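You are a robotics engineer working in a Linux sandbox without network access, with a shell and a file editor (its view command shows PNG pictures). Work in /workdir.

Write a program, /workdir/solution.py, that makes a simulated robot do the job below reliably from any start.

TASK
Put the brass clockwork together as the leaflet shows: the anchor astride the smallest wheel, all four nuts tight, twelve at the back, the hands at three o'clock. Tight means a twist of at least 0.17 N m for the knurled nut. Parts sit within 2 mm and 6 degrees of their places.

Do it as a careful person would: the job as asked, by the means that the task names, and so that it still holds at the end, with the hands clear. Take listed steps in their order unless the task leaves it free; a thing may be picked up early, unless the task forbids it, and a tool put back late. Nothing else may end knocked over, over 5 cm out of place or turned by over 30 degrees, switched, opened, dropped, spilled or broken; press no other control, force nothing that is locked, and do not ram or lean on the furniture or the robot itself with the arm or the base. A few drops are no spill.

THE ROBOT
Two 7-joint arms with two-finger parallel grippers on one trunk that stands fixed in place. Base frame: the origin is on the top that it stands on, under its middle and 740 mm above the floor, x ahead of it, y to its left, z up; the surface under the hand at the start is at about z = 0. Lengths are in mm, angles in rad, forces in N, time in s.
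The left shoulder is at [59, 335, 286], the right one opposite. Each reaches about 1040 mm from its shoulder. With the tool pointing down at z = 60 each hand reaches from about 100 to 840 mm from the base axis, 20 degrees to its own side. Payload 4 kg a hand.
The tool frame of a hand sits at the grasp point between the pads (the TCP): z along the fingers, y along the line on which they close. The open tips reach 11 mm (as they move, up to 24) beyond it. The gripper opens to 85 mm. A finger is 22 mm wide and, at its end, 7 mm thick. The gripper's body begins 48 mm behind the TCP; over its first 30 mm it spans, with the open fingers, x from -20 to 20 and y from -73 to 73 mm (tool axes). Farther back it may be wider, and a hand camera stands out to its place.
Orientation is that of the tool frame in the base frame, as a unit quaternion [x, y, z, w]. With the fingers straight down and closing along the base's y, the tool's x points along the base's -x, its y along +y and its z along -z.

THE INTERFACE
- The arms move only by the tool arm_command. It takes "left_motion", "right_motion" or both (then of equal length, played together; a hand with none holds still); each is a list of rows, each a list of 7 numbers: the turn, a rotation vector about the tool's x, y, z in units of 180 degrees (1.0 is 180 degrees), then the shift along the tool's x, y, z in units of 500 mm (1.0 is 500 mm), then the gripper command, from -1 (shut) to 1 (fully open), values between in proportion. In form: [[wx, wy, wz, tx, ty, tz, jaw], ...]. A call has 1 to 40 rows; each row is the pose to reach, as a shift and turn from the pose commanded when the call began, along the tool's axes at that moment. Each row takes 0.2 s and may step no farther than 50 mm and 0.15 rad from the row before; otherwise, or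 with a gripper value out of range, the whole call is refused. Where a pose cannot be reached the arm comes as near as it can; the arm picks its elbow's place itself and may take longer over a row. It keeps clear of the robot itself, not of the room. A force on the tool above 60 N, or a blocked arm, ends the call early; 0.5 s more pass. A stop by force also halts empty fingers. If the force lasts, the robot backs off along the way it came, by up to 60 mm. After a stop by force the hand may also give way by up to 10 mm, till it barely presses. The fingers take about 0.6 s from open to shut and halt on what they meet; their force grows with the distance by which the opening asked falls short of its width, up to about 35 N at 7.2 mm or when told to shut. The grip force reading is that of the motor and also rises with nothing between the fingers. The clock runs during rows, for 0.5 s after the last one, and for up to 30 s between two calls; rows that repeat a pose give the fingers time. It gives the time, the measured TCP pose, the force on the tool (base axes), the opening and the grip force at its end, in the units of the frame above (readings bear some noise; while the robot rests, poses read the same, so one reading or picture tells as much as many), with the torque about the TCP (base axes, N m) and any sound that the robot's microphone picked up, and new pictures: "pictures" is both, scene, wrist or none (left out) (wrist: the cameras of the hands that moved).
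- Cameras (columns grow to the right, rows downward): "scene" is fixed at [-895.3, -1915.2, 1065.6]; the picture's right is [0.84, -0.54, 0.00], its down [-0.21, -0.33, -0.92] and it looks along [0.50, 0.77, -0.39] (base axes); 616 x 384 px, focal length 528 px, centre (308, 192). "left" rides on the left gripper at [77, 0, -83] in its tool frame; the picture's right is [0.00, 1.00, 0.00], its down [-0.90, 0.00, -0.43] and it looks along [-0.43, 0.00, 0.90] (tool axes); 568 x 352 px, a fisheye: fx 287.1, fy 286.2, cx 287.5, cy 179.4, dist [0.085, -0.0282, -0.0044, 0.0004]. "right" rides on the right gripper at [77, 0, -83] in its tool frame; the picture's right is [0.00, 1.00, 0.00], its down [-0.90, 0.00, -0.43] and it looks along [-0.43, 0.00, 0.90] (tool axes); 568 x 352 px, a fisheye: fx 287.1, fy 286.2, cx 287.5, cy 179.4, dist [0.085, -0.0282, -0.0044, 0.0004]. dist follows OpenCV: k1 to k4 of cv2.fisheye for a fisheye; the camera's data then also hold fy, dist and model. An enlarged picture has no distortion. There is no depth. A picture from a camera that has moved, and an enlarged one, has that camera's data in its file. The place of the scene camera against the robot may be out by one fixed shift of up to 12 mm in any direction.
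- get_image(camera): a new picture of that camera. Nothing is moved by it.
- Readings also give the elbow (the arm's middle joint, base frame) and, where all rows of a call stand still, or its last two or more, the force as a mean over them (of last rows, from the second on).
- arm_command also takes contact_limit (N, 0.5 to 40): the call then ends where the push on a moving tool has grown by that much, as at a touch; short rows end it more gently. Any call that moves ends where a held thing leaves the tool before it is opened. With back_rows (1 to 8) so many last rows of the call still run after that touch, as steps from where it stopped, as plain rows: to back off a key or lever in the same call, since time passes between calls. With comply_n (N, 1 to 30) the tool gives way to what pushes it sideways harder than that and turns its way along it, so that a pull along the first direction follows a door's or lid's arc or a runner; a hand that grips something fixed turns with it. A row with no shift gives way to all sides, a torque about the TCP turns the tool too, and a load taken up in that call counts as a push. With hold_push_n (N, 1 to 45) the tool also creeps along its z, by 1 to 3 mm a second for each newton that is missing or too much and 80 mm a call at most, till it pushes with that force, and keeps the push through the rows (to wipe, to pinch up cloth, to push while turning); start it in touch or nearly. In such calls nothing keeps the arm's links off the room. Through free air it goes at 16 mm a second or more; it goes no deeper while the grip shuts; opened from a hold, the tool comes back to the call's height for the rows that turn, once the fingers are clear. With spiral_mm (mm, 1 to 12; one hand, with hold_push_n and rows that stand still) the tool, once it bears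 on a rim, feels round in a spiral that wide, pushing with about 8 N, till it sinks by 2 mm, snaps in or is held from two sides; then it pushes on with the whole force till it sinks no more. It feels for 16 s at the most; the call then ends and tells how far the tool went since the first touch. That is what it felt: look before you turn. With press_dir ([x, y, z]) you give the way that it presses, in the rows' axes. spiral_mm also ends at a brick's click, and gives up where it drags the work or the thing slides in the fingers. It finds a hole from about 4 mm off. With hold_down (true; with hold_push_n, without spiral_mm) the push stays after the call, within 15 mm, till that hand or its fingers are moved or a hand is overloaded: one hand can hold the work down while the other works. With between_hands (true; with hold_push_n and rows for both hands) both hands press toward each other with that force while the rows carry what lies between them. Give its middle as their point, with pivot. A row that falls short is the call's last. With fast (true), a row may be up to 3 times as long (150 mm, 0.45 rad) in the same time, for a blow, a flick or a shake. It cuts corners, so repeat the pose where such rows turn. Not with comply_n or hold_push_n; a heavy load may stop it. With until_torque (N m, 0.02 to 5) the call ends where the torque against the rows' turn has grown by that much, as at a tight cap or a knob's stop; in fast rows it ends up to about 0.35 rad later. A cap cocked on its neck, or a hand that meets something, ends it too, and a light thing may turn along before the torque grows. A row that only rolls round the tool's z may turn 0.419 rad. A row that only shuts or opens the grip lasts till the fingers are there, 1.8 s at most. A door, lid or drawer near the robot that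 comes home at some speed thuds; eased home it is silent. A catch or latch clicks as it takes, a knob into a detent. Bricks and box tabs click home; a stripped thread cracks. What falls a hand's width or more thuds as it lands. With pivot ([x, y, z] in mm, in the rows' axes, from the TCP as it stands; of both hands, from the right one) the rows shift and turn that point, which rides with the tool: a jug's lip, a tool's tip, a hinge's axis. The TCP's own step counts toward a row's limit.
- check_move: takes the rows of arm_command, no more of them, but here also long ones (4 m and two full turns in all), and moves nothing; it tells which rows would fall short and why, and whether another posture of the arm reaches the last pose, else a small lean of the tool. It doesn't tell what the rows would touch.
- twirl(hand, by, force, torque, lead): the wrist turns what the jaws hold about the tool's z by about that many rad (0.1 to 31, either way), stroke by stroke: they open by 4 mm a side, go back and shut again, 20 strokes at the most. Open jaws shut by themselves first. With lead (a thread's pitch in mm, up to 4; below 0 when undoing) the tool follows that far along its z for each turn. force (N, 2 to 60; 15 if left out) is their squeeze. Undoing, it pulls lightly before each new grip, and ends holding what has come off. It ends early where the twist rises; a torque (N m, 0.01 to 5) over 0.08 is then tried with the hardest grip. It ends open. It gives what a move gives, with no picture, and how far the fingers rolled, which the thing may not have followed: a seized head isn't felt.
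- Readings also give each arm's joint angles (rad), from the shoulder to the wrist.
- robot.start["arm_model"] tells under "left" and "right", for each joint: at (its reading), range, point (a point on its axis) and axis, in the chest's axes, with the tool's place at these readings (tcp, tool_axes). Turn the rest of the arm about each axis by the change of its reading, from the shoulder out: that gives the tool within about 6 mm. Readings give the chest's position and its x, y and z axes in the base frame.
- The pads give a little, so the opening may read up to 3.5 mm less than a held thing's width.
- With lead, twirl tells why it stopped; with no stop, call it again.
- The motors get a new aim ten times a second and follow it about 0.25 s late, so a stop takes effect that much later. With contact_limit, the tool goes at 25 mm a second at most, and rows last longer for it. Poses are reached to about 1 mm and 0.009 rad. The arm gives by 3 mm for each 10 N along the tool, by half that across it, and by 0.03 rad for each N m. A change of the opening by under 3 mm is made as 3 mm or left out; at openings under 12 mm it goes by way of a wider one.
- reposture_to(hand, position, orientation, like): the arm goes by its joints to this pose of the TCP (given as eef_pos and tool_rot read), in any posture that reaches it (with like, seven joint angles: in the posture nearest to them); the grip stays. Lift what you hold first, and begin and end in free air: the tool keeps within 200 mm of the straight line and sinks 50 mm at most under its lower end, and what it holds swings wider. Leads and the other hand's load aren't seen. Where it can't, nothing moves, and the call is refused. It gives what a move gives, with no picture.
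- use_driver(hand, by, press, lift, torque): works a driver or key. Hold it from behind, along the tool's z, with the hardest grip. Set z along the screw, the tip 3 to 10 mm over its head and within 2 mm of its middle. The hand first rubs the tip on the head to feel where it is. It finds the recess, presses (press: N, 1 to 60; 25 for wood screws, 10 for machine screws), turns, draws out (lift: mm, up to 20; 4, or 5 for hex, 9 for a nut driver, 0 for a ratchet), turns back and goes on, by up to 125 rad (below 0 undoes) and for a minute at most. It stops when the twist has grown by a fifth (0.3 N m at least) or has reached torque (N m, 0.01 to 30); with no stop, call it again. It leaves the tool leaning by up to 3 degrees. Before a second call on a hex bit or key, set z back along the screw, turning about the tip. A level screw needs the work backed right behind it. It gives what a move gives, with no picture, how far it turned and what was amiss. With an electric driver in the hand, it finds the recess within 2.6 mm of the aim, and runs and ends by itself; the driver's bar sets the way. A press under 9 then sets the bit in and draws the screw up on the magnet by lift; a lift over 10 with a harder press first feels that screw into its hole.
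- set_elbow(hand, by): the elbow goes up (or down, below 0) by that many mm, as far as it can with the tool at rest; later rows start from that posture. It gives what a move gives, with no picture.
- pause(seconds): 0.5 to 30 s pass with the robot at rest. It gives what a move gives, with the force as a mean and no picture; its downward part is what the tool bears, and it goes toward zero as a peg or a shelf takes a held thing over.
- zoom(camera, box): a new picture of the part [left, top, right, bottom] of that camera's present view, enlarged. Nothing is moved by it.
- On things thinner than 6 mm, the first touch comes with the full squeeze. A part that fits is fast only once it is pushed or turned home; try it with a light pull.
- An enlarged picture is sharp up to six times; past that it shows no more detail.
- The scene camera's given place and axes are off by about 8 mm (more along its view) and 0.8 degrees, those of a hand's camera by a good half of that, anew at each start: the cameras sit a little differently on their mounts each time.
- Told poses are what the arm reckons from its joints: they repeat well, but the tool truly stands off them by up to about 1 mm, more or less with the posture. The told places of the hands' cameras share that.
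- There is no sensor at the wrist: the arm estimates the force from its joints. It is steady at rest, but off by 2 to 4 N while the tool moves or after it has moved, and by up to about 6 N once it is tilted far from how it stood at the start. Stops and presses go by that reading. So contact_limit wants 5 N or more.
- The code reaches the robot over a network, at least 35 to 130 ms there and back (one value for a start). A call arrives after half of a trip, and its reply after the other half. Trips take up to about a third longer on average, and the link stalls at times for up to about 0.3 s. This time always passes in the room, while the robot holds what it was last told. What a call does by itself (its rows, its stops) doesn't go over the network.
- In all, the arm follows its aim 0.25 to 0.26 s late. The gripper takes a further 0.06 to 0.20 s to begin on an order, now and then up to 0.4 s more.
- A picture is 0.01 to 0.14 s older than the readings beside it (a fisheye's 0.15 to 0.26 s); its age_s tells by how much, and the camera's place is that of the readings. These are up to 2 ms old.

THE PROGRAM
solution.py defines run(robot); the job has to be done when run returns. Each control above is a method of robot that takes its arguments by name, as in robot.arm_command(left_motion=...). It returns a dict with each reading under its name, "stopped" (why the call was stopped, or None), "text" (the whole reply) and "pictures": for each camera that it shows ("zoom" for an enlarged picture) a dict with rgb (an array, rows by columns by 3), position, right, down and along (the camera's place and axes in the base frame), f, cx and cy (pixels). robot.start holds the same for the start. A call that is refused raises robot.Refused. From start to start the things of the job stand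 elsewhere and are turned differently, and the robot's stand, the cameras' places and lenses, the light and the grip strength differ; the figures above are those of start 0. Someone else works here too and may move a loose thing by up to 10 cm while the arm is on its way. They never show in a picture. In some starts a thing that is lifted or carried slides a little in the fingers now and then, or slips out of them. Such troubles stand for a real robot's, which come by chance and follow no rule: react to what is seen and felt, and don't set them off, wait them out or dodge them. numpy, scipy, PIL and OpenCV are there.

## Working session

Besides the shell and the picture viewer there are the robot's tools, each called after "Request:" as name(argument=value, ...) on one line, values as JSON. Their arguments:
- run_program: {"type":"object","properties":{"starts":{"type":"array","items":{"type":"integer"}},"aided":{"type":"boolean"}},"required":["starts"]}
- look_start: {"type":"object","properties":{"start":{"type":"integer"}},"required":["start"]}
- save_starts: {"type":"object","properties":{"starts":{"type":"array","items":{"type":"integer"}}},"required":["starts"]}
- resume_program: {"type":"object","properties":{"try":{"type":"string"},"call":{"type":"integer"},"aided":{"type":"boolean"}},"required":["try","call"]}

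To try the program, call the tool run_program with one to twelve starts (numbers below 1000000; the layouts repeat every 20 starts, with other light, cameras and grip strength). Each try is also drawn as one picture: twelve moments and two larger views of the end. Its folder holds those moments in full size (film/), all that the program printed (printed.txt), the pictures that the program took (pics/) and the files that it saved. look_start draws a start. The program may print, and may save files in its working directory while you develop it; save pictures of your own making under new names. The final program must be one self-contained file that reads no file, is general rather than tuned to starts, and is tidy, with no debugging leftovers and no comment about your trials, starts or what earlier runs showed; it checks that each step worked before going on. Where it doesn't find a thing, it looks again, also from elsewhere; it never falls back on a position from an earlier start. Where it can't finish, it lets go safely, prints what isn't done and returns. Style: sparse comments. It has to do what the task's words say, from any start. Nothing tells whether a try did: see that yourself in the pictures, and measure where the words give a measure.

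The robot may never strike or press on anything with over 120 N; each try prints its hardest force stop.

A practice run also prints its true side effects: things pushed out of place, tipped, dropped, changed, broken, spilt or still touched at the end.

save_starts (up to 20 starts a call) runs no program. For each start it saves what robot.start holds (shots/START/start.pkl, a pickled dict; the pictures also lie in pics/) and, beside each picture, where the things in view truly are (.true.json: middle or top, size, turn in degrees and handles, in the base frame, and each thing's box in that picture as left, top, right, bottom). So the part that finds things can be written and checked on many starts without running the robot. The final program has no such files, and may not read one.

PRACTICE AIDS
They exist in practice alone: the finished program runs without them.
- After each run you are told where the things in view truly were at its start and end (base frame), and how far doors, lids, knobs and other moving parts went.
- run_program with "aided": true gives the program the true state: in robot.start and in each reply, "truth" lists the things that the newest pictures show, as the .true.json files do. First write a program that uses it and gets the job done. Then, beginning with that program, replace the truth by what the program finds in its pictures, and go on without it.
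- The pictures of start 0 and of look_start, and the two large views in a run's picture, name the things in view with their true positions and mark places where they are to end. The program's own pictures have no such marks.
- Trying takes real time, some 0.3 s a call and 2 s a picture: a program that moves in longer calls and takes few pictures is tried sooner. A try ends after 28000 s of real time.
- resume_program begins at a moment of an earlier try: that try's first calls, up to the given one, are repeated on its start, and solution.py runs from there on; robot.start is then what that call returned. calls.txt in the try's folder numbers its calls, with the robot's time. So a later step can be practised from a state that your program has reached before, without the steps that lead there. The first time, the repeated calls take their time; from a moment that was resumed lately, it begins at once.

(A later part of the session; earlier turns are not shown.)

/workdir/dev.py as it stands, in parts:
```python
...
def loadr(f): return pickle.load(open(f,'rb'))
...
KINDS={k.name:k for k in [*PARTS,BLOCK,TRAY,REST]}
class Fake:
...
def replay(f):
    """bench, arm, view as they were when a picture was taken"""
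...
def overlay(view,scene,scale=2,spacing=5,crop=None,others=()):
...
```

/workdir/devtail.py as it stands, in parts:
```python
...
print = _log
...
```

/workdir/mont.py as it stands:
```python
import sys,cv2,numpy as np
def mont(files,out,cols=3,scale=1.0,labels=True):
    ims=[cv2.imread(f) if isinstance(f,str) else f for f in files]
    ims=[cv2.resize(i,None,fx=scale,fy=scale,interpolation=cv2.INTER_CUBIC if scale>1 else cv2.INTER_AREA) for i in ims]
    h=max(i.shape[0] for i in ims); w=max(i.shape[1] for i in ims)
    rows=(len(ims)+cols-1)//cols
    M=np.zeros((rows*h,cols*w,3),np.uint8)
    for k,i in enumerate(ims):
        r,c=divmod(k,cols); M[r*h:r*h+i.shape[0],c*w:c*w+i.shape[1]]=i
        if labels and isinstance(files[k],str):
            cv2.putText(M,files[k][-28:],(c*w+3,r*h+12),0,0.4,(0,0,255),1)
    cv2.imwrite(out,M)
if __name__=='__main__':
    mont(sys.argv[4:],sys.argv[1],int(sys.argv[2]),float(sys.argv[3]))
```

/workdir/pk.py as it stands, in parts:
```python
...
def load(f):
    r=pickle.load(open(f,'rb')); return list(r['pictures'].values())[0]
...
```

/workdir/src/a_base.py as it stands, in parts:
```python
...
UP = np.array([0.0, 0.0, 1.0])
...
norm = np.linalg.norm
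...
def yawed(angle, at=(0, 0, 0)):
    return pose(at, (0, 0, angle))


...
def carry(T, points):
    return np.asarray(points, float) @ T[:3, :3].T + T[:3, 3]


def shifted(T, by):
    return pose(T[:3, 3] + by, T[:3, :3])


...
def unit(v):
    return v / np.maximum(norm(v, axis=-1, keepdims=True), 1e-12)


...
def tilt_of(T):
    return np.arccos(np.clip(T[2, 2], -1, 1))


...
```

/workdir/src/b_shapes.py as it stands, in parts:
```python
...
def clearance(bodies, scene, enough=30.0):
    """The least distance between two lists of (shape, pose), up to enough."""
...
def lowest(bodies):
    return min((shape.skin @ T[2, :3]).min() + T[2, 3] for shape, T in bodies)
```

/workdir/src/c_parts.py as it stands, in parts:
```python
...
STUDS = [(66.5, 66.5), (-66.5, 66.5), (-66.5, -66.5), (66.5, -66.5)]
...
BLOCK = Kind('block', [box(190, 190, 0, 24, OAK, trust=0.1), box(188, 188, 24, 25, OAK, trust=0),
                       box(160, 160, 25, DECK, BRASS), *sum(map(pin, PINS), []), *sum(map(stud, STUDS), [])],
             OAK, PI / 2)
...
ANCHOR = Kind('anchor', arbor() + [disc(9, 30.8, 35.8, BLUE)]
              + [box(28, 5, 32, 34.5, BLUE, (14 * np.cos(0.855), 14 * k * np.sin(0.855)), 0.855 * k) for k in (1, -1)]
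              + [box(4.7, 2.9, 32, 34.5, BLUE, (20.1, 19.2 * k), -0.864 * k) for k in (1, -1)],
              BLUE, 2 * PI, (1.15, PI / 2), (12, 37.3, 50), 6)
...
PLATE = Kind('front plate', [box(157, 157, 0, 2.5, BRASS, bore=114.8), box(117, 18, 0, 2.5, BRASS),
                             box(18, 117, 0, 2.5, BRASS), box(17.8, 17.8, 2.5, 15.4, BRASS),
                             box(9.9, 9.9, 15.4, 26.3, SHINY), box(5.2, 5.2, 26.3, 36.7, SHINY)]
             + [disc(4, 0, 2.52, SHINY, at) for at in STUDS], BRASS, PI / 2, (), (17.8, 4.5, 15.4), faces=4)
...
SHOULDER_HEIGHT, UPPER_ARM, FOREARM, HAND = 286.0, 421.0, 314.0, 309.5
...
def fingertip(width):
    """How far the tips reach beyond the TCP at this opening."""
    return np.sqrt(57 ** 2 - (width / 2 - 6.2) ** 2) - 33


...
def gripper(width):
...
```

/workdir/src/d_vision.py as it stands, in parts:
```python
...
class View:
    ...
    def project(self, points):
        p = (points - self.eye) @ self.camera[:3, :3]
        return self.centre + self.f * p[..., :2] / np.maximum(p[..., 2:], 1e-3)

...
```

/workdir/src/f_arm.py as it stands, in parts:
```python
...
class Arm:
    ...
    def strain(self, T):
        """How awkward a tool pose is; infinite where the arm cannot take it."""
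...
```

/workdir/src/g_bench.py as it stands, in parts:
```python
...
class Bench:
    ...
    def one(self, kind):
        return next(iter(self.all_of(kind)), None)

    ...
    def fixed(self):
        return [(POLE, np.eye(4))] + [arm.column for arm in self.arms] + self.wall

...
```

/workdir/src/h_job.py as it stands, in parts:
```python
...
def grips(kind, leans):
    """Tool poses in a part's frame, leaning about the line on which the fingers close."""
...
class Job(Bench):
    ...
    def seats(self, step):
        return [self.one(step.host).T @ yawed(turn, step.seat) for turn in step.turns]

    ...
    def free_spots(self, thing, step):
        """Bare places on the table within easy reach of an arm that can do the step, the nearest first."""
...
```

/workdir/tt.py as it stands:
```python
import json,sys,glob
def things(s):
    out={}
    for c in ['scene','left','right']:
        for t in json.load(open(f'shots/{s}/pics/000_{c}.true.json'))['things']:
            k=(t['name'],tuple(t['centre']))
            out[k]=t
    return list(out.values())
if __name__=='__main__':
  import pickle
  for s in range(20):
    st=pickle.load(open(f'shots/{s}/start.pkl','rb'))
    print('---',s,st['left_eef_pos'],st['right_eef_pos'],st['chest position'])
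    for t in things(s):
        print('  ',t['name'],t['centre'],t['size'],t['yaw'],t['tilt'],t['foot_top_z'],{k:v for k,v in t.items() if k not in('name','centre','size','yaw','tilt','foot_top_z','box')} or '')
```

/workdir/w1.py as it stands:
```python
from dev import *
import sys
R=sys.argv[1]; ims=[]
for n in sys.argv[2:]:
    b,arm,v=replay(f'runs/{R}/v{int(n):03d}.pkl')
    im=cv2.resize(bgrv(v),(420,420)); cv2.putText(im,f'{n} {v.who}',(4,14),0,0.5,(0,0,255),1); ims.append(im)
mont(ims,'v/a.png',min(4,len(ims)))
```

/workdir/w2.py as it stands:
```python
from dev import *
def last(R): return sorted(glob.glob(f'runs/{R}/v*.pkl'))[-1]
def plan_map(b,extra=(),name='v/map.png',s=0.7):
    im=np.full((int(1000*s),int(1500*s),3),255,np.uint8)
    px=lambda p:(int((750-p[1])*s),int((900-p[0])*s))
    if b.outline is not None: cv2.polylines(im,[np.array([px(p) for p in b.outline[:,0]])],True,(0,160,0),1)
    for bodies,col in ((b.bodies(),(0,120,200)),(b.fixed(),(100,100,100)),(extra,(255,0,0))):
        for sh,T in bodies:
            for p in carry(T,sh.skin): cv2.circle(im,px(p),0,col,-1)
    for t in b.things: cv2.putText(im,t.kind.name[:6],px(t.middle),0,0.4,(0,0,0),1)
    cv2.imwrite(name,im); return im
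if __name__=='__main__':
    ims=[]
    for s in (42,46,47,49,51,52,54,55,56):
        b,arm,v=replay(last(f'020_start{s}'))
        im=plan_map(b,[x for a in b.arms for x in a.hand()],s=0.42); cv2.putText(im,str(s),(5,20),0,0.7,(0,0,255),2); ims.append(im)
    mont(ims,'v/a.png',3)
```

```bash
cd /workdir && W=130 ./lg 020_start49 'checkpoint 2 ' | cut -c1-7,14- | head -60 | grep -v 'guide:'; W=130 ./lg 020_start52 'checkpoint 0 ' | cut -c1-7,14- | grep -E 'lowered|felt|confirm|Setback|block:' | head -40
```

```text
 252.0 == checkpoint 2 after call 125
 279.3 viewpoint given up: no free way for the left arm
 280.8 viewpoint given up: no free way for the left arm
 283.0 viewpoint given up: no free way for the left arm
 291.6 Setback: the third wheel has been moved
 304.9 third wheel: share 0.16 tilt 0.829 moved [  0.17   0.43   0.36   8.32 -38.03  68.57]
 309.2 Setback: the third wheel is not where it was
 315.2 third wheel: share 0.30 tilt 0.604 moved [ -1.49  -2.54  -3.71 -68.26 -11.01 -39.68]
 318.1 Setback: the third wheel is not where it was
 323.5 third wheel: share 0.52 tilt 0.792 moved [  2.2    0.03  -4.68 -25.83 -76.43  45.24]
 326.8 third wheel: share 0.52 tilt 0.783 moved [  1.83  -0.87   1.35 -37.47 -38.76  33.79]
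 332.2 gripped 10.5 35.9 [-0.2, -1.4, 4.6] [ 0.23  0.47 -0.09  0.    0.    0.  ]
 340.7 third wheel in hand: share 0.47 0.57 moved [ 0.81 -0.6  -1.46 -0.93 12.4  -3.3 ]
 346.5 lowered False [ 0.33 -0.65 -1.02 -0.   -0.   -0.  ] [-1.5, 1.0, 5.5]
 353.1 third wheel: share 0.64 tilt 0.025 moved [ -1.15   0.39  -2.22 -23.71   8.23   1.78]
 357.7 third wheel: share 0.56 tilt 0.000 moved [ 0.16  0.78 -0.86 23.98 -5.25 -1.23]
 363.4 gripped 10.5 35.9 [0.6, 0.7, 0.7] [-0.41 -0.1  -0.48 -0.01  0.    0.  ]
 367.2 third wheel in hand: share 0.49 0.49 moved [-0.33 -0.15 -0.01 -0.02 -0.01 -3.78]
 367.2 block: share 0.86 moved [ 0.15  0.21 -0.01 -0.   -0.    0.41]
 381.1 lowered False [ 0.35  0.44 -2.01  0.   -0.01  0.  ] [0.0, 0.2, 1.5]
 384.2 third wheel: share 0.47 tilt 0.064 moved [  1.4    0.15   0.49  16.84 -56.04  -8.4 ]
 384.2 confirm [ 2.05  0.66 -1.51  0.02 -0.06 -0.01]
 384.2 == checkpoint 3 after call 194
 396.7 escape wheel: share 0.71 tilt 0.000 moved [-1.22  0.78  0.96 -6.59 21.65 -0.98]
 399.2 escape wheel: share 0.71 tilt 0.000 moved [-0.63 -0.46  2.03  0.    0.   -2.62]
 406.7 gripped 10.5 36.1 [2.2, 0.3, 1.3] [ 0.02  0.47 -0.6  -0.    0.   -0.01]
 412.1 escape wheel in hand: share 0.62 0.83 moved [-1.36 -0.79  0.84 12.72 -3.4   4.63]
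 417.1 lowered True [ 0.36 -0.21  0.97  0.    0.    0.  ] [1.1, 0.7, 0.7]
 423.8 escape wheel: share 0.75 tilt 0.019 moved [ 0.26  0.26  0.71 18.16 -1.13 -3.05]
 425.9 escape wheel: share 0.72 tilt 0.000 moved [  0.09  -0.61  -1.11 -18.56  -3.    -1.63]
 432.7 gripped 10.5 35.8 [0.1, 0.1, 1.6] [ 0.04 -0.33 -0.05  0.   -0.    0.01]
 437.1 escape wheel in hand: share 0.56 0.68 moved [ -0.15  -0.03  -0.65 -11.23  -6.32  -2.7 ]
 437.1 block: share 0.77 moved [-0.23  0.26 -0.02  0.   -0.   -0.77]
 444.3 lowered True [-0.17  0.05  1.47  0.   -0.   -0.  ] [1.4, 0.2, 2.0]
 447.4 escape wheel: share 0.76 tilt 0.000 moved [-0.15 -0.05 -1.74  0.07  3.14 -0.54]
 447.4 confirm [-0.21  0.1  -0.27  0.    0.   -0.  ]
 447.4 == checkpoint 4 after call 235
 455.9 anchor: share 0.82 tilt 0.000 moved [ 0.47 -2.04  0.12  0.07 -0.09 -2.62]
 458.4 anchor: share 0.60 tilt 0.000 moved [-0.87  0.19  0.58 -0.    0.   -3.81]
 464.3 gripped 10.5 35.5 [0.3, 1.6, 0.1] [ 0.37  0.02  0.01  0.   -0.    0.01]
 468.3    !! left reposture_to was refused: it found no way there; nothing moved [ -0.36 888.04 254.6   -2.73   0.35  -0.83]
 480.7 anchor in hand: share 0.75 0.75 moved [  0.17   0.32   0.29 -22.11   0.02 -17.55]
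 485.4 lowered False [ 0.22 -0.09  0.16 -0.    0.    0.  ] [-3.3, -0.4, 8.6]
 495.2 anchor: share 0.69 tilt 0.000 moved [  0.41  -0.05  -1.15   0.04  -1.25 -20.34]
 497.3 anchor: share 0.70 tilt 0.000 moved [-0.   -0.04  0.83 -0.    0.   -5.65]
 502.6 gripped 10.5 36.0 [-0.3, 0.9, 2.0] [-0.64  0.12 -0.17  0.01  0.    0.  ]
 512.7 anchor in hand: share 0.22 0.66 moved [-1.76 -0.95 -0.62  9.62 -3.07 -4.13]
 512.7 block: share 0.82 moved [-0.64  0.35  0.01 -0.   -0.    4.97]
 524.7 lowered True [ 0.12  0.01  0.68 -0.    0.   -0.  ] [1.1, 0.8, 1.8]
 527.8 anchor: share 0.79 tilt 0.000 moved [-0.37  0.13 -0.77  3.5   0.47  0.22]
 527.8 confirm [-0.26 -0.05 -0.1   0.    0.   -0.  ]
 527.8 == checkpoint 5 after call 279
 533.3 pillar: share 0.80 tilt 0.000 moved [-0.52  0.12  0.75 -0.03  0.02 -0.  ]
 535.5 pillar: share 0.74 tilt 0.000 moved [ -0.14  -0.19   1.15   0.     0.   -35.49]
 542.0 gripped 18.0 36.1 [1.2, -1.6, 1.4] [ 0.25  0.44  0.07 -0.    0.    0.01]
 543.5 Setback: the pillar left the fingers
 547.0 Setback: no grip on the pillar
 152.6 lowered True [0.82 0.04 1.98 0.   0.   0.  ] [-0.2, 2.4, 1.6]
 177.9 block: share 0.67 moved [-0.96  0.28 -0.    0.   -0.   -1.25]
 185.1 lowered True [-0.37 -0.99  3.24  0.   -0.    0.  ] [-0.7, -0.7, 1.7]
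 192.2 felt [ 0.73 -0.59  2.74  0.    0.01  0.  ] [-1.9, -0.8, 0.4] ['the left tool went since the first touch: [1.0, 0.1, -
 193.9 Setback: the great wheel does not go home
 196.3 block: share 0.76 moved [-0.03 -0.14  0.01  0.   -0.    0.61]
 203.8 lowered True [ 0.16 -0.21  2.85 -0.    0.    0.  ] [-1.8, -0.5, 1.1]
 211.7 felt [ 0.96 -0.21  2.45 -0.    0.01  0.  ] [-1.9, -1.8, 0.8] ['the left tool went since the first touch: [0.7, 0.3, -
 213.4 Setback: the great wheel does not go home
 221.8 lowered True [ 0.25  0.51  2.15  0.   -0.   -0.  ] [-0.7, -1.2, 0.2]
 245.9 block: share 0.68 moved [ 0.08  0.22  0.01 -0.   -0.   -2.03]
 254.5 lowered True [-0.2  -0.39  2.67  0.    0.01 -0.  ] [-1.7, -1.2, 1.5]
 271.6 felt [ 0.6  -0.29  1.37  0.    0.01 -0.04] [-2.6, 0.8, 8.4] ['the left tool went since the first touch: [0.8, -0.1, -
 275.2 confirm [-0.7  -0.16  2.11  0.   -0.   -0.04]
 319.1 lowered False [-0.28 -0.14  0.61  0.   -0.   -0.  ] [-2.6, 1.0, 5.8]
 345.3 block: share 0.82 moved [-0.76 -0.17  0.07  0.    0.    3.69]
 353.2 lowered True [ 0.4  -0.06  1.8  -0.   -0.   -0.  ] [-1.7, -0.2, 0.6]
 356.3 confirm [-0.1   0.01  2.99  0.01  0.03 -0.01]
 356.3 Setback: the centre wheel sits amiss
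 371.5 block: share 0.81 moved [-0.02  0.17  0.07  0.    0.   -0.47]
 383.5 lowered True [-0.27 -0.1   1.54  0.    0.    0.  ] [-3.0, -0.9, 0.5]
 386.8 confirm [ 0.61 -0.74  1.46  0.   -0.    0.  ]
 410.0 lowered True [ 0.29 -0.42  1.98 -0.01  0.    0.  ] [-0.2, 0.0, 0.0]
 430.4 block: share 0.83 moved [-0.02 -0.26  0.03  0.    0.   -0.95]
 441.5 lowered True [ 0.01 -0.2   2.63  0.01  0.01 -0.  ] [-0.3, -2.0, 1.7]
 447.9 felt [-1.19 -0.    2.53 -0.   -0.02 -0.01] [-1.2, -0.6, 0.8] ['the left tool went since the first touch: [-1.5, -0.1,
 449.6 Setback: the third wheel does not go home
 451.2 block: share 0.89 moved [-0.04  0.2   0.03  0.    0.   -0.05]
 461.6 lowered True [ 0.7  -0.01  2.04 -0.   -0.    0.  ] [-1.1, 0.5, 0.4]
 464.9 confirm [ 0.39 -0.28  1.24  0.   -0.    0.  ]
 486.0 lowered True [ 0.5  -0.01  2.29 -0.    0.    0.  ] [1.1, -1.7, 0.8]
 506.8 block: share 0.81 moved [-0.13  0.2   0.03  0.    0.01  0.33]
 518.0 lowered True [-0.34 -0.64  2.13  0.    0.    0.01] [-0.3, 0.9, 1.6]
 521.1 confirm [-0.08  0.03  1.58  0.   -0.    0.01]
 557.0 lowered True [ 0.48 -0.06  1.38  0.    0.    0.  ] [-0.6, -1.7, 0.1]
 582.7 block: share 0.70 moved [ 0.17 -0.34  0.01 -0.   -0.    0.65]
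 594.0 lowered True [ 0.14 -0.15  2.15 -0.   -0.   -0.01] [-1.2, 0.1, 1.9]
 597.0 confirm [-0.13  0.36  1.62  0.   -0.   -0.  ]
 616.3 block: share 0.86 moved [ 0.38  0.13  0.    0.   -0.   -1.43]
 623.9 lowered True [ 0.34 -0.16  2.31 -0.   -0.   -0.01] [-0.7, -2.3, 2.1]
```

```bash
cd /workdir && python - <<'E'
import tt
for s in range(20):
    T=tt.things(s)
    print(s,len(T),[(t['name'][:7],[int(x) for x in t['centre']],t['tilt']) for t in T if t['tilt']>2])
E
cat shots/9/pics/000_scene.true.json | head -c 900; python w1.py 020_start49 $(grep -A200 'checkpoint 2 ' runs/020_start49/log.txt | grep -o 'v[0-9]* look_at' | head -8 | cut -c2-4)
```

```text
0 16 [('centre ', [384, 341, 33], 5), ('third w', [248, 155, 20], 53)]
1 16 [('front p', [274, -372, 24], 4)]
2 16 [('great w', [418, 91, 30], 17), ('centre ', [389, 280, 23], 37), ('front p', [384, -456, 24], 3)]
3 16 []
4 16 [('front p', [445, -309, 26], 5)]
5 16 []
6 16 [('centre ', [865, -39, 33], 3)]
7 16 [('anchor', [187, 481, 11], 90), ('front p', [372, -224, 25], 4)]
8 16 [('third w', [210, 182, 20], 53), ('front p', [383, -259, 26], 3)]
9 16 [('front p', [203, -108, 26], 5)]
10 16 []
11 16 [('front p', [426, -282, 27], 3)]
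12 16 [('great w', [681, -71, 29], 13), ('centre ', [881, -18, 33], 4), ('front p', [376, -66, 27], 3)]
13 16 []
14 16 [('escape ', [163, 311, 16], 62), ('front p', [433, -268, 26], 3)]
15 16 [('escape ', [161, 179, 16], 64)]
16 16 [('front p', [460, -556, 26], 4)]
17 16 [('front p', [319, -104, 27], 4)]
18 16 [('front p', [248, -94, 27], 6)]
19 16 [('centre ', [449, 417, 23], 38), ('third w', [216, 273, 20], 53), ('front p', [399, -218, 26], 4)]
{"time_s": 0.0, "things": [{"name": "movement block", "centre": [561.0, 17.0, 46.0], "size": [190.0, 190.0, 91.0], "yaw": -179.0, "tilt": 0, "foot_top_z": [0.0, 91.0], "box": [266, 201, 309, 228]}, {"name": "great wheel", "centre": [733.0, -52.0, 33.0], "size": [75.0, 75.0, 50.0], "yaw": 52.0, "tilt": 0, "foot_top_z": [8.0, 58.0], "box": [256, 218, 269, 228]}, {"name": "centre wheel", "centre": [908.0, -47.0, 33.0], "size": [63.0, 63.0, 50.0], "yaw": 10.0, "tilt": 0, "foot_top_z": [8.0, 58.0], "box": [240, 228, 252, 237]}, {"name": "third wheel", "centre": [682.0, 213.0, 25.0], "size": [53.0, 53.0, 50.0], "yaw": 54.0, "tilt": 0, "foot_top_z": [0.0, 50.0], "box": [302, 225, 312, 234]}, {"name": "escape wheel", "centre": [842.0, 147.0, 25.0], "size": [44.0, 44.0, 50.0], "yaw": 135.0, "tilt": 0, "foot_top_z": [0.0, 50.0], "box": [278, 232, 287, 242]}, {"name": "anchor", "centre": [905.0, 24
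```

View /workdir/v/a.png

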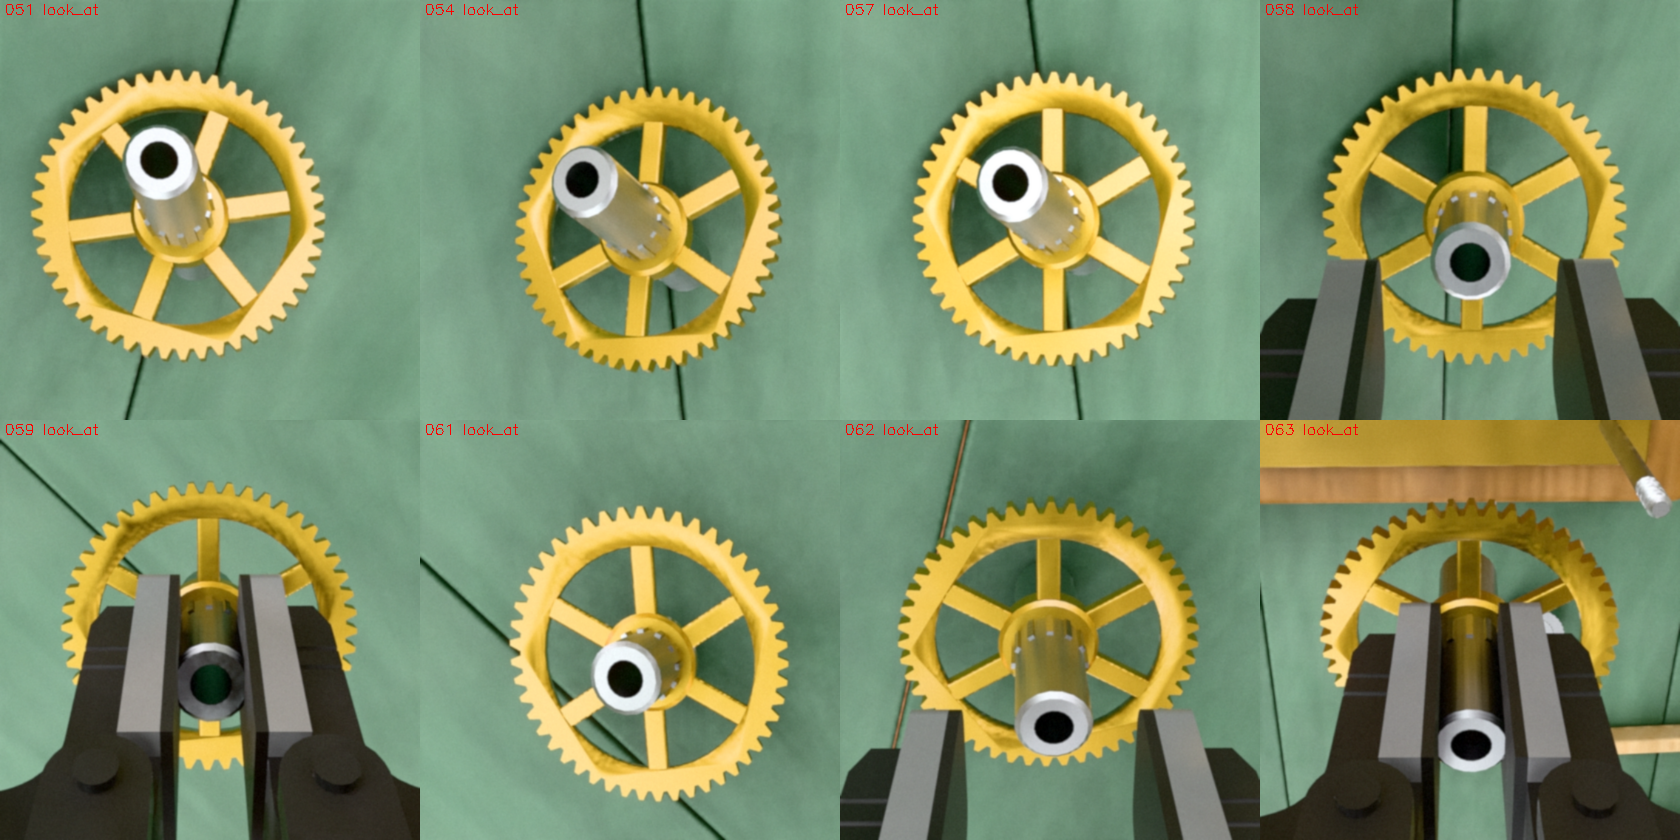

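```bash
cd /workdir && for s in 40 41 42 46 47 48 49 51 52 54 55 56; do echo "$s: $(grep -E 'score' runs/020_start$s/log.txt | grep -v -E 'tilt [0-5] ' | cut -c16-75 | tr -s ' ' | tr '\n' '|') n=$(grep -c score runs/020_start$s/log.txt)"; done; grep third runs/020_start49/log.txt | head -3;  W=130 ./lg 020_start49 'checkpoint 0 ' | cut -c1-7,14- | head -34 | grep -v 'guide:'; python - <<'E'
import tt,json
for s in (2,7):
  for c in ['scene','left','right']:
    print(s,c,[(t['name'][:6],[int(x) for x in t['centre']],t['tilt']) for t in json.load(open(f'shots/{s}/pics/000_{c}.true.json'))['things'] if t['name'][:4] in('pill','knur')])
E
```

```text
40: third wheel [250. 155.5 19.6] yaw -43 tilt 54 score 0.64|great wheel [398.7 210.1 40.3] yaw 38 tilt 35 score 0.51| n=20
41:  n=18
42: great wheel [419.1 90.7 29.4] yaw -1 tilt 16 score 0.74|pillar [ 103.3 -165.9 9.3] yaw -90 tilt 92 score 0|centre wheel [388.3 281.9 23.7] yaw -162 tilt 36 score 0.7| n=20
46: escape wheel [702.6 238.4 16.6] yaw -22 tilt 63 score 0.52| n=19
47: pillar [ 294.7 -186.2 10.4] yaw 14 tilt 90 score 0.|pillar [ 179.7 -117.5 9.3] yaw -89 tilt 91 score 0|anchor [187.4 481.9 18.8] yaw 15 tilt 100 score 0.59| n=20
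48: third wheel [210.7 181.6 20.4] yaw -69 tilt 52 score 0.61| n=20
49: escape wheel [677.6 215. 16. ] yaw 23 tilt 65 score 0.55|third wheel [237. -90.7 18.9] yaw 179 tilt 55 score 0.51| n=20
51: third wheel [255.4 162.5 27.7] yaw 42 tilt 54 score 0.52| n=20
52: great wheel [681.1 -72.3 29.2] yaw -105 tilt 12 score 0.6| n=20
54: escape wheel [164.1 309.7 15.6] yaw -150 tilt 65 score 0.6|pillar [325.1 311.5 18.1] yaw 141 tilt 90 score 0.51| n=20
55: escape wheel [159.6 178.7 15.3] yaw 138 tilt 67 score 0.61|third wheel [191.6 95.9 30.2] yaw -47 tilt 46 score 0.51| n=20
56:  n=20
 108.6   128   third wheel   [237.  -90.7  18.9] yaw 179 tilt 55 score 0.51
 291.6   351 Setback: the third wheel has been moved
 304.9   366 third wheel: share 0.16 tilt 0.829 moved [  0.17   0.43   0.36   8.32 -38.03  68.57]
 108.6 == checkpoint 0 after call 41
 114.8 great wheel: share 0.26 tilt 0.000 moved [ 0.31  2.45  2.28 23.62  1.71  1.5 ]
 118.4 Setback: the great wheel is not where it was
 123.9 great wheel: share 0.82 tilt 0.000 moved [ 0.36 -0.5   1.01 -2.89  2.63 -0.64]
 126.3 great wheel: share 0.75 tilt 0.000 moved [ 0.12 -0.22  0.74 -0.01  0.    0.17]
 132.2 gripped 10.5 36.1 [0.6, -0.1, 0.7] [ 0.23 -0.42  0.05 -0.    0.    0.01]
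 142.9 great wheel in hand: share 0.72 0.83 moved [-0.53 -0.99 -0.17 -3.2  -9.68 -7.66]
 147.9 lowered True [ 0.15  1.13  2.22 -0.    0.    0.  ] [1.0, 1.3, 0.9]
 160.0 great wheel: share 0.88 tilt 0.000 moved [ 2.57 -0.7  -1.35  0.82 -0.99 -1.98]
 163.0 great wheel: share 0.81 tilt 0.000 moved [-0.01 -0.15  0.25  0.   -0.   -0.58]
 168.8 gripped 10.5 35.1 [1.8, -0.2, 1.2] [ 0.14 -0.16 -0.09 -0.   -0.   -0.01]
 173.5 great wheel in hand: share 0.22 0.75 moved [ 0.06  0.09  5.03 -0.14 -1.06  1.33]
 173.5 block: share 0.87 moved [ 1.79 -1.24 -0.03 -0.   -0.01 -2.81]
 183.3 lowered True [-0.02 -0.14  0.58  0.    0.   -0.  ] [-0.3, 0.0, 2.2]
 186.8 great wheel: share 0.78 tilt 0.000 moved [ 0.01 -0.09 -0.41 -3.26 -3.51 -1.98]
 186.8 confirm [-0.37  0.05  0.17  0.    0.   -0.01]
 186.8 == checkpoint 1 after call 87
 196.4 centre wheel: share 0.78 tilt 0.000 moved [-2.83  4.27  0.23 14.75  4.35  7.21]
 199.2 centre wheel: share 0.77 tilt 0.000 moved [-0.47 -0.39  1.37  0.    0.   -0.51]
 205.1 gripped 10.5 35.7 [0.9, 3.7, -0.2] [-0.45 -0.4  -0.47  0.    0.    0.  ]
 209.9 centre wheel in hand: share 0.73 0.86 moved [  0.17  -0.79   0.59 -11.08  -3.52  -2.23]
 214.7 lowered False [ 0.31  1.19  0.46  0.   -0.    0.  ] [-0.3, -0.6, 3.8]
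 226.8 centre wheel: share 0.85 tilt 0.013 moved [ 2.4  -0.09 -0.36  3.04 13.35 -7.05]
 229.6 centre wheel: share 0.63 tilt 0.016 moved [ -0.07  -0.4    1.07 -16.36   1.22  -1.3 ]
 235.5 gripped 10.5 36.2 [0.4, -0.1, 1.9] [-0.47 -0.17 -0.01  0.01  0.   -0.  ]
 239.7 centre wheel in hand: share 0.63 0.69 moved [-0.57 -0.09  0.52 -7.77 -8.41 -0.21]
 239.7 block: share 0.81 moved [ 0.14  0.08 -0.06  0.   -0.   -0.28]
 248.9 lowered True [-0.16  0.    0.91  0.   -0.   -0.  ] [0.7, -0.5, 1.6]
 252.0 centre wheel: share 0.77 tilt 0.000 moved [-0.97 -0.11 -1.63 -2.97  3.08 -1.07]
 252.0 confirm [-0.99  0.06 -0.71  0.    0.   -0.  ]
 252.0 == checkpoint 2 after call 125
 279.3 viewpoint given up: no free way for the left arm
2 scene [('pillar', [66, -98, 26], 0), ('pillar', [170, -476, 26], 0), ('pillar', [243, -429, 26], 0), ('pillar', [104, -158, 26], 0), ('knurle', [221, -252, 6], 0), ('knurle', [299, -293, 6], 0)]
2 left [('pillar', [66, -98, 26], 0), ('pillar', [170, -476, 26], 0), ('pillar', [243, -429, 26], 0), ('pillar', [104, -158, 26], 0), ('knurle', [221, -252, 6], 0), ('knurle', [299, -293, 6], 0)]
2 right [('pillar', [66, -98, 26], 0), ('pillar', [170, -476, 26], 0), ('pillar', [243, -429, 26], 0), ('pillar', [104, -158, 26], 0), ('knurle', [221, -252, 6], 0), ('knurle', [299, -293, 6], 0)]
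7 scene [('pillar', [180, -113, 26], 0), ('pillar', [196, -50, 26], 0), ('pillar', [238, -352, 26], 0), ('pillar', [465, 58, 26], 0), ('knurle', [307, 13, 6], 0), ('knurle', [238, -55, 6], 0)]
7 left [('pillar', [180, -113, 26], 0), ('pillar', [196, -50, 26], 0), ('pillar', [238, -352, 26], 0), ('pillar', [465, 58, 26], 0), ('knurle', [307, 13, 6], 0), ('knurle', [238, -55, 6], 0)]
7 right [('pillar', [180, -113, 26], 0), ('pillar', [196, -50, 26], 0), ('pillar', [238, -352, 26], 0), ('pillar', [465, 58, 26], 0), ('knurle', [307, 13, 6], 0), ('knurle', [238, -55, 6], 0)]
```

```bash
cd /workdir && cat > w3.py <<'E'
from dev import *
def first_seen(R,name,xy):
    prev=None
    for f in sorted(glob.glob(f'runs/{R}/v*.pkl'))[:40]:
        d=loadr(f)
        for n,T,s in d['things']:
            if n==name and norm(carry(T,KINDS[n].shape.middle)[:2]-xy)<12: return prev,T
        prev=f
ims=[]
for s,name,xy in [(40,'great wheel',(398,210)),(42,'pillar',(103,-166)),(46,'escape wheel',(702,238)),(47,'pillar',(295,-186)),(47,'pillar',(180,-117)),(47,'anchor',(187,482)),(49,'escape wheel',(677,215)),(49,'third wheel',(237,-91)),(51,'third wheel',(255,162)),(54,'pillar',(325,311)),(55,'third wheel',(191,96)),(54,'escape wheel',(164,310))]:
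    f,T=first_seen(f'020_start{s}',name,xy); b,arm,v=replay(f); k=KINDS[name]
    m=carry(T,k.shape.middle); uv=v.project(m)
    print(s,name,f[-8:],v.who,v.size,uv,'dist %.0f slant %.2f'%(norm(m-v.eye),np.arccos(unit(v.eye-m)[2])),'f',v.f)
    im=overlay(v,[(k.shape,T)],4,3,crop=(m,200)); cv2.putText(im,f'{s} {name}',(4,14),0,0.5,(0,0,255),1); ims.append(im)
mont(ims,'v/a.png',4)
E
python w3.py
```

```text
40 great wheel v017.pkl survey [568 568] [563.49  69.35] dist 451 slant 0.53 f 423.1
42 pillar v017.pkl survey [568 568] [197.92 551.42] dist 576 slant 0.78 f 413.0
46 escape wheel v018.pkl survey [568 568] [34.64 26.2 ] dist 463 slant 0.50 f 416.4
47 pillar v017.pkl survey [568 568] [547.22 492.25] dist 600 slant 0.83 f 412.1
47 pillar v017.pkl survey [568 568] [435.01 491.05] dist 541 slant 0.72 f 412.1
47 anchor v018.pkl survey [568 568] [339.72 288.12] dist 413 slant 0.20 f 418.5
49 escape wheel v017.pkl survey [568 568] [79.97 47.32] dist 443 slant 0.45 f 407.6
49 third wheel v019.pkl survey [568 568] [134.94 444.36] dist 497 slant 0.62 f 418.2Traceback (most recent call last):
  File "/workdir/w3.py", line 11, in <module>
    f,T=first_seen(f'020_start{s}',name,xy); b,arm,v=replay(f); k=KINDS[name]
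    ^^^
TypeError: cannot unpack non-iterable NoneType object
```

View /workdir/v/a.png

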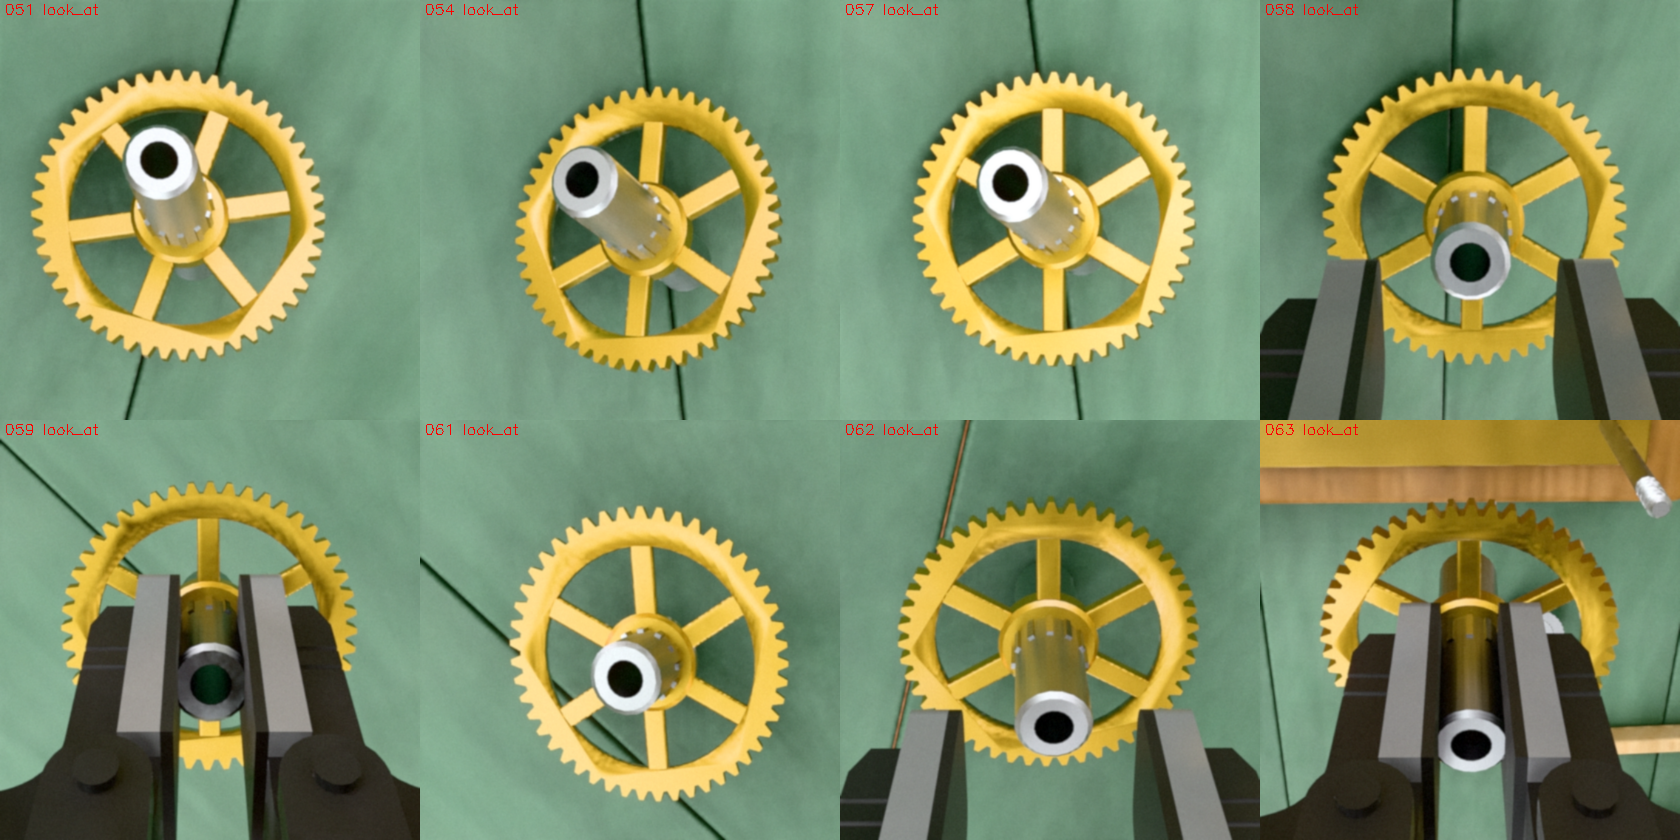

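```bash
cd /workdir && cat > w4.py <<'E'
from dev import *
from w2 import last
def why(b,arm,T,kind,without,rise=(0,18,45)):
    shape=gripper(round(kind.hold[0]+12)); hands=[(shape,shifted(T,z*UP)) for z in rise]
    near=sorted((round(clearance(hands,[t.body],10),1),t.kind.name) for t in b.things if t not in without)[0]
    return 'strain %.2f %.2f'%(arm.strain(T),arm.strain(shifted(T,45*UP))),near,round(clearance(hands,b.fixed(),35)),round(lowest(hands[:1]),1)
for s,k,n in ((51,PLATE,9),(52,PLATE,9),(56,ANCHOR,4)):
    b,arm,v=replay(last(f'020_start{s}')); th=b.one(k); st=b.steps[n]
    print(s,th.middle,tilt_of(th.T),b.one(BLOCK).middle)
    for arm in b.arms:
        for _,g in grips(k,[0]):
            print(arm.side,'take',why(b,arm,th.T@g,k,[th]),round(clearance([(gripper(round(k.hold[0]+12)),th.T@g)],[th.body],1),1),'seat',why(b,arm,b.seats(st)[0]@g,k,[th]))
    print(len(b.free_spots(th,st)))
E
python w4.py
```

```text
51 [ 433.14 -278.97   18.65] 0.009942907232233457 [262.45  -3.61  45.14]
left take ('strain 2.22 2.30', (np.float64(-3.8), 'rest'), 35, np.float64(5.2)) 1 seat ('strain 1.90 1.90', (10, 'anchor'), 35, np.float64(83.6))
left take ('strain inf inf', (np.float64(-3.6), 'rest'), 35, np.float64(5.3)) 1 seat ('strain 0.14 0.14', (10, 'anchor'), 35, np.float64(83.6))
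left take ('strain 2.63 2.70', (np.float64(-3.8), 'rest'), 35, np.float64(5.2)) 1 seat ('strain 0.25 0.25', (10, 'anchor'), 35, np.float64(83.6))
left take ('strain 1.74 1.81', (np.float64(-3.6), 'rest'), 35, np.float64(5.3)) 1 seat ('strain 3.03 3.03', (10, 'anchor'), 35, np.float64(83.6))
right take ('strain 0.04 0.04', (np.float64(-3.8), 'rest'), 35, np.float64(5.2)) 1 seat ('strain 1.51 1.51', (10, 'anchor'), 35, np.float64(83.6))
right take ('strain 0.99 1.00', (np.float64(-3.6), 'rest'), 35, np.float64(5.3)) 1 seat ('strain inf inf', (10, 'anchor'), 35, np.float64(83.6))
right take ('strain inf inf', (np.float64(-3.8), 'rest'), 35, np.float64(5.2)) 1 seat ('strain 0.31 0.31', (10, 'anchor'), 35, np.float64(83.6))
right take ('strain 0.48 0.48', (np.float64(-3.6), 'rest'), 35, np.float64(5.3)) 1 seat ('strain 0.10 0.10', (10, 'anchor'), 35, np.float64(83.6))
163
52 [380.53 -71.61  19.15] 0.0041313865462797115 [538.22 178.28  45.59]
left take ('strain 2.40 2.40', (np.float64(-3.2), 'rest'), 35, np.float64(5.8)) 1 seat ('strain 2.40 2.40', (10, 'anchor'), 35, np.float64(84.0))
left take ('strain 2.85 2.85', (np.float64(-3.2), 'rest'), 35, np.float64(5.8)) 1 seat ('strain 2.40 2.40', (10, 'anchor'), 35, np.float64(84.0))
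left take ('strain 0.42 0.42', (np.float64(-3.2), 'rest'), 35, np.float64(5.8)) 1 seat ('strain 0.18 0.18', (10, 'anchor'), 35, np.float64(84.0))
left take ('strain 0.38 0.38', (np.float64(-3.2), 'rest'), 35, np.float64(5.8)) 1 seat ('strain 0.18 0.18', (10, 'anchor'), 35, np.float64(84.0))
right take ('strain 0.16 0.16', (np.float64(-3.2), 'rest'), 35, np.float64(5.8)) 1 seat ('strain 1.74 1.90', (10, 'anchor'), 35, np.float64(84.0))
right take ('strain 2.14 2.15', (np.float64(-3.2), 'rest'), 35, np.float64(5.8)) 1 seat ('strain inf inf', (10, 'anchor'), 35, np.float64(84.0))
right take ('strain 2.68 2.67', (np.float64(-3.2), 'rest'), 35, np.float64(5.8)) 1 seat ('strain 2.56 2.72', (10, 'anchor'), 35, np.float64(84.0))
right take ('strain 0.21 0.21', (np.float64(-3.2), 'rest'), 35, np.float64(5.8)) 1 seat ('strain 1.42 1.57', (10, 'anchor'), 35, np.float64(84.0))
0
56 [206.99  71.2   32.99] 8.173715738721912e-05 [ 234.17 -299.3    45.55]
left take ('strain 0.02 0.02', (10, 'block'), 35, np.float64(45.6)) 1 seat ('strain 3.73 inf', (np.float64(7.1), 'escape wheel'), 35, np.float64(65.5))
left take ('strain 0.33 0.33', (10, 'block'), 35, np.float64(45.6)) 1 seat ('strain 2.26 inf', (np.float64(0.6), 'escape wheel'), 35, np.float64(65.5))
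left take ('strain 1.85 1.85', (10, 'block'), 35, np.float64(45.6)) 1 seat ('strain 1.95 inf', (np.float64(0.6), 'escape wheel'), 35, np.float64(65.5))
left take ('strain inf inf', (10, 'block'), 35, np.float64(45.6)) 1 seat ('strain 2.20 inf', (np.float64(7.1), 'escape wheel'), 35, np.float64(65.5))
left take ('strain 1.42 1.42', (10, 'block'), 35, np.float64(45.6)) 1 seat ('strain 3.41 inf', (np.float64(0.6), 'escape wheel'), 35, np.float64(65.5))
left take ('strain 0.25 0.25', (10, 'block'), 35, np.float64(45.6)) 1 seat ('strain inf inf', (np.float64(0.6), 'escape wheel'), 35, np.float64(65.5))
right take ('strain 2.14 2.14', (10, 'block'), 35, np.float64(45.6)) 1 seat ('strain inf inf', (np.float64(7.1), 'escape wheel'), 35, np.float64(65.5))
right take ('strain 0.58 0.58', (10, 'block'), 35, np.float64(45.6)) 1 seat ('strain inf inf', (np.float64(0.6), 'escape wheel'), 35, np.float64(65.5))
right take ('strain 0.25 0.25', (10, 'block'), 35, np.float64(45.6)) 1 seat ('strain inf inf', (np.float64(0.6), 'escape wheel'), 35, np.float64(65.5))
right take ('strain 0.47 0.47', (10, 'block'), 35, np.float64(45.6)) 1 seat ('strain inf inf', (np.float64(7.1), 'escape wheel'), 35, np.float64(65.5))
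right take ('strain 1.60 1.60', (10, 'block'), 35, np.float64(45.6)) 1 seat ('strain inf inf', (np.float64(0.6), 'escape wheel'), 35, np.float64(65.5))
right take ('strain inf inf', (10, 'block'), 35, np.float64(45.6)) 1 seat ('strain inf inf', (np.float64(0.6), 'escape wheel'), 35, np.float64(65.5))
0
```

```bash
cd /workdir && cat > w5.py <<'E'
from dev import *
for s in range(20):
    t=[t for t in tt.things(s) if t['name']=='movement block'][0]
    B=yawed(np.radians(t['yaw']),(*t['centre'][:2],0)); b=Job(Fake(s)); o=[]
    for p in STUDS+[(0,0)]:
        w=carry(B,(*p,81.5+2.5+fingertip(25)+HAND))
        o.append('%3.0f/%3.0f'%tuple(norm(w-a.shoulder) for a in b.arms))
    print(s,t['centre'],t['yaw'],o)
E
python w5.py
```

```text
0 [331.0, -4.0, 46.0] -91.0 ['540/444', '452/534', '361/463', '467/356', '450/444']
1 [279.0, -25.0, 46.0] -92.0 ['526/391', '430/486', '351/425', '464/313', '437/398']
2 [324.0, -85.0, 46.0] 87.0 ['420/396', '532/297', '599/393', '503/473', '509/383']
3 [320.0, 0.0, 46.0] -90.0 ['530/440', '440/530', '352/460', '460/352', '440/440']
4 [320.0, 0.0, 46.0] -90.0 ['530/440', '440/530', '352/460', '460/352', '440/440']
5 [306.0, 14.0, 46.0] -90.0 ['511/438', '421/532', '334/467', '442/356', '421/443']
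6 [538.0, 178.0, 46.0] -3.0 ['570/802', '443/723', '480/618', '599/708', '518/710']
7 [165.0, 87.0, 46.0] -178.0 ['341/374', '376/415', '276/531', '225/500', '295/450']
8 [264.0, 16.0, 46.0] 94.0 ['314/448', '431/336', '484/417', '383/512', '397/423']
9 [561.0, 17.0, 46.0] -179.0 ['593/534', '695/648', '631/714', '516/612', '605/623']
10 [299.0, 12.0, 46.0] -82.0 ['506/444', '404/528', '335/450', '453/349', '419/437']
11 [261.0, -4.0, 46.0] 175.0 ['435/323', '500/387', '408/491', '325/442', '411/405']
12 [540.0, 179.0, 46.0] 117.0 ['430/678', '528/630', '611/756', '529/797', '520/712']
13 [311.0, 82.0, 46.0] -91.0 ['466/486', '390/589', '290/531', '386/414', '376/500']
14 [290.0, -1.0, 46.0] 173.0 ['439/339', '514/406', '429/509', '336/458', '424/422']
15 [280.0, -76.0, 46.0] -90.0 ['568/367', '463/449', '395/379', '514/276', '480/361']
16 [235.0, -300.0, 46.0] 172.0 ['706/167', '754/270', '639/295', '582/206', '667/221']
17 [550.0, 30.0, 46.0] 180.0 ['575/532', '679/643', '618/713', '501/615', '589/622']
18 [540.0, 34.0, 46.0] 177.0 ['561/525', '668/631', '611/708', '492/616', '579/617']
19 [327.0, 90.0, 46.0] -93.0 ['471/499', '403/603', '296/547', '384/428', '382/515']
```

Request:
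look_start(start=8)

```text
time: 0.0
left_eef_pos: [433.9, 151.8, 245.9]
left_tool_rot: [0.0, 1.0, 0.0, 0.0]
left_wrist_force: [0.0, 0.0, 0.0]
left_moment: [0.0, 0.0, 0.0]
left_grip_width: 85.1
left_finger_force: 0.1
left_joint angles: [-0.026, 0.386, -0.651, 1.672, 0.25, 1.168, 2.452]
left_elbow: [214.1, 341.1, 677.2]
right_eef_pos: [427.8, -169.0, 334.8]
right_tool_rot: [0.0, 1.0, 0.001, 0.0]
right_wrist_force: [0.0, 0.0, 0.0]
right_moment: [0.0, 0.0, 0.0]
right_grip_width: 85.1
right_finger_force: 0.1
right_joint angles: [-0.185, 0.312, -0.817, 1.499, 0.227, 1.426, 2.503]
right_elbow: [180.7, -360.1, 688.0]
chest position: [0.0, 0.0, 285.8]
chest axes: [[1.0, 0.0004, 0.0], [-0.0004, 1.0, 0.0], [0.0, 0.0, 1.0]]
pictures: runs/021_start8/pics/000_scene.png, runs/021_start8/pics/000_right.png, runs/021_start8/pics/000_left.png
```

View /workdir/runs/021_start8/pics/000_left.png

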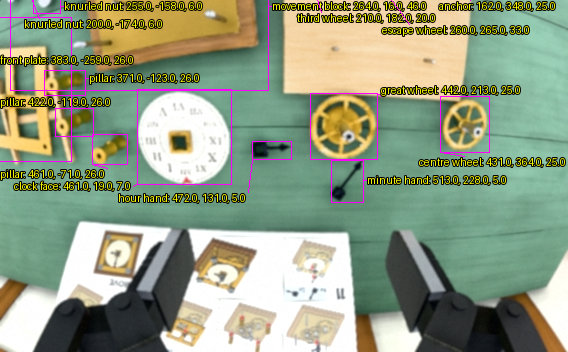

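```bash
cd /workdir && ls runs/021_start8/pics; python -c "
import json
d=json.load(open('runs/021_start8/pics/000_left.json')); print(d.keys())
import glob
for f in glob.glob('runs/021_start8/pics/*true*'): d=json.load(open(f)); print(f,d.keys())"
```

```text
000_left.json
000_left.png
000_right.json
000_right.png
000_scene.json
000_scene.png
dict_keys(['position', 'right', 'down', 'along', 'f', 'cx', 'cy', 'fy', 'dist', 'model', 'age_s'])
```

View /workdir/runs/021_start8/pics/000_scene.png

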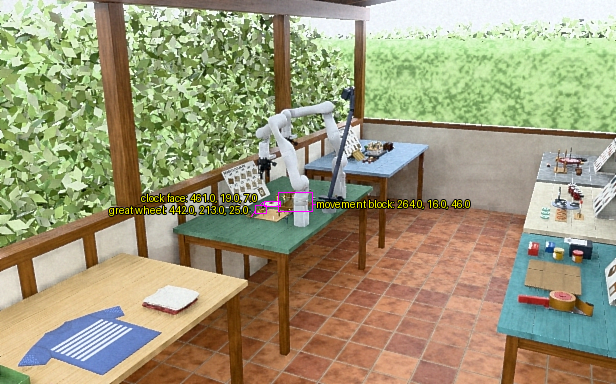

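```bash
cd /workdir && ls v | head -80 | tr '\n' ' '; ls runs | head -20 | tr '\n' ' '; cat runs/020_start41/printed.txt | tail -5
```

```text
a.png b.png blockfit.pkl map.png mounts3.pkl 002_start1 003_start2 004_start2 005_start3 006_start3 007_start3 008_start3 009_start3 010_start22 010_start26 010_start27 011_start22 011_start26 011_start30 012_start23 013_start23 014_start23 015_start23 016_start23 016_start24 ALL DONE
```

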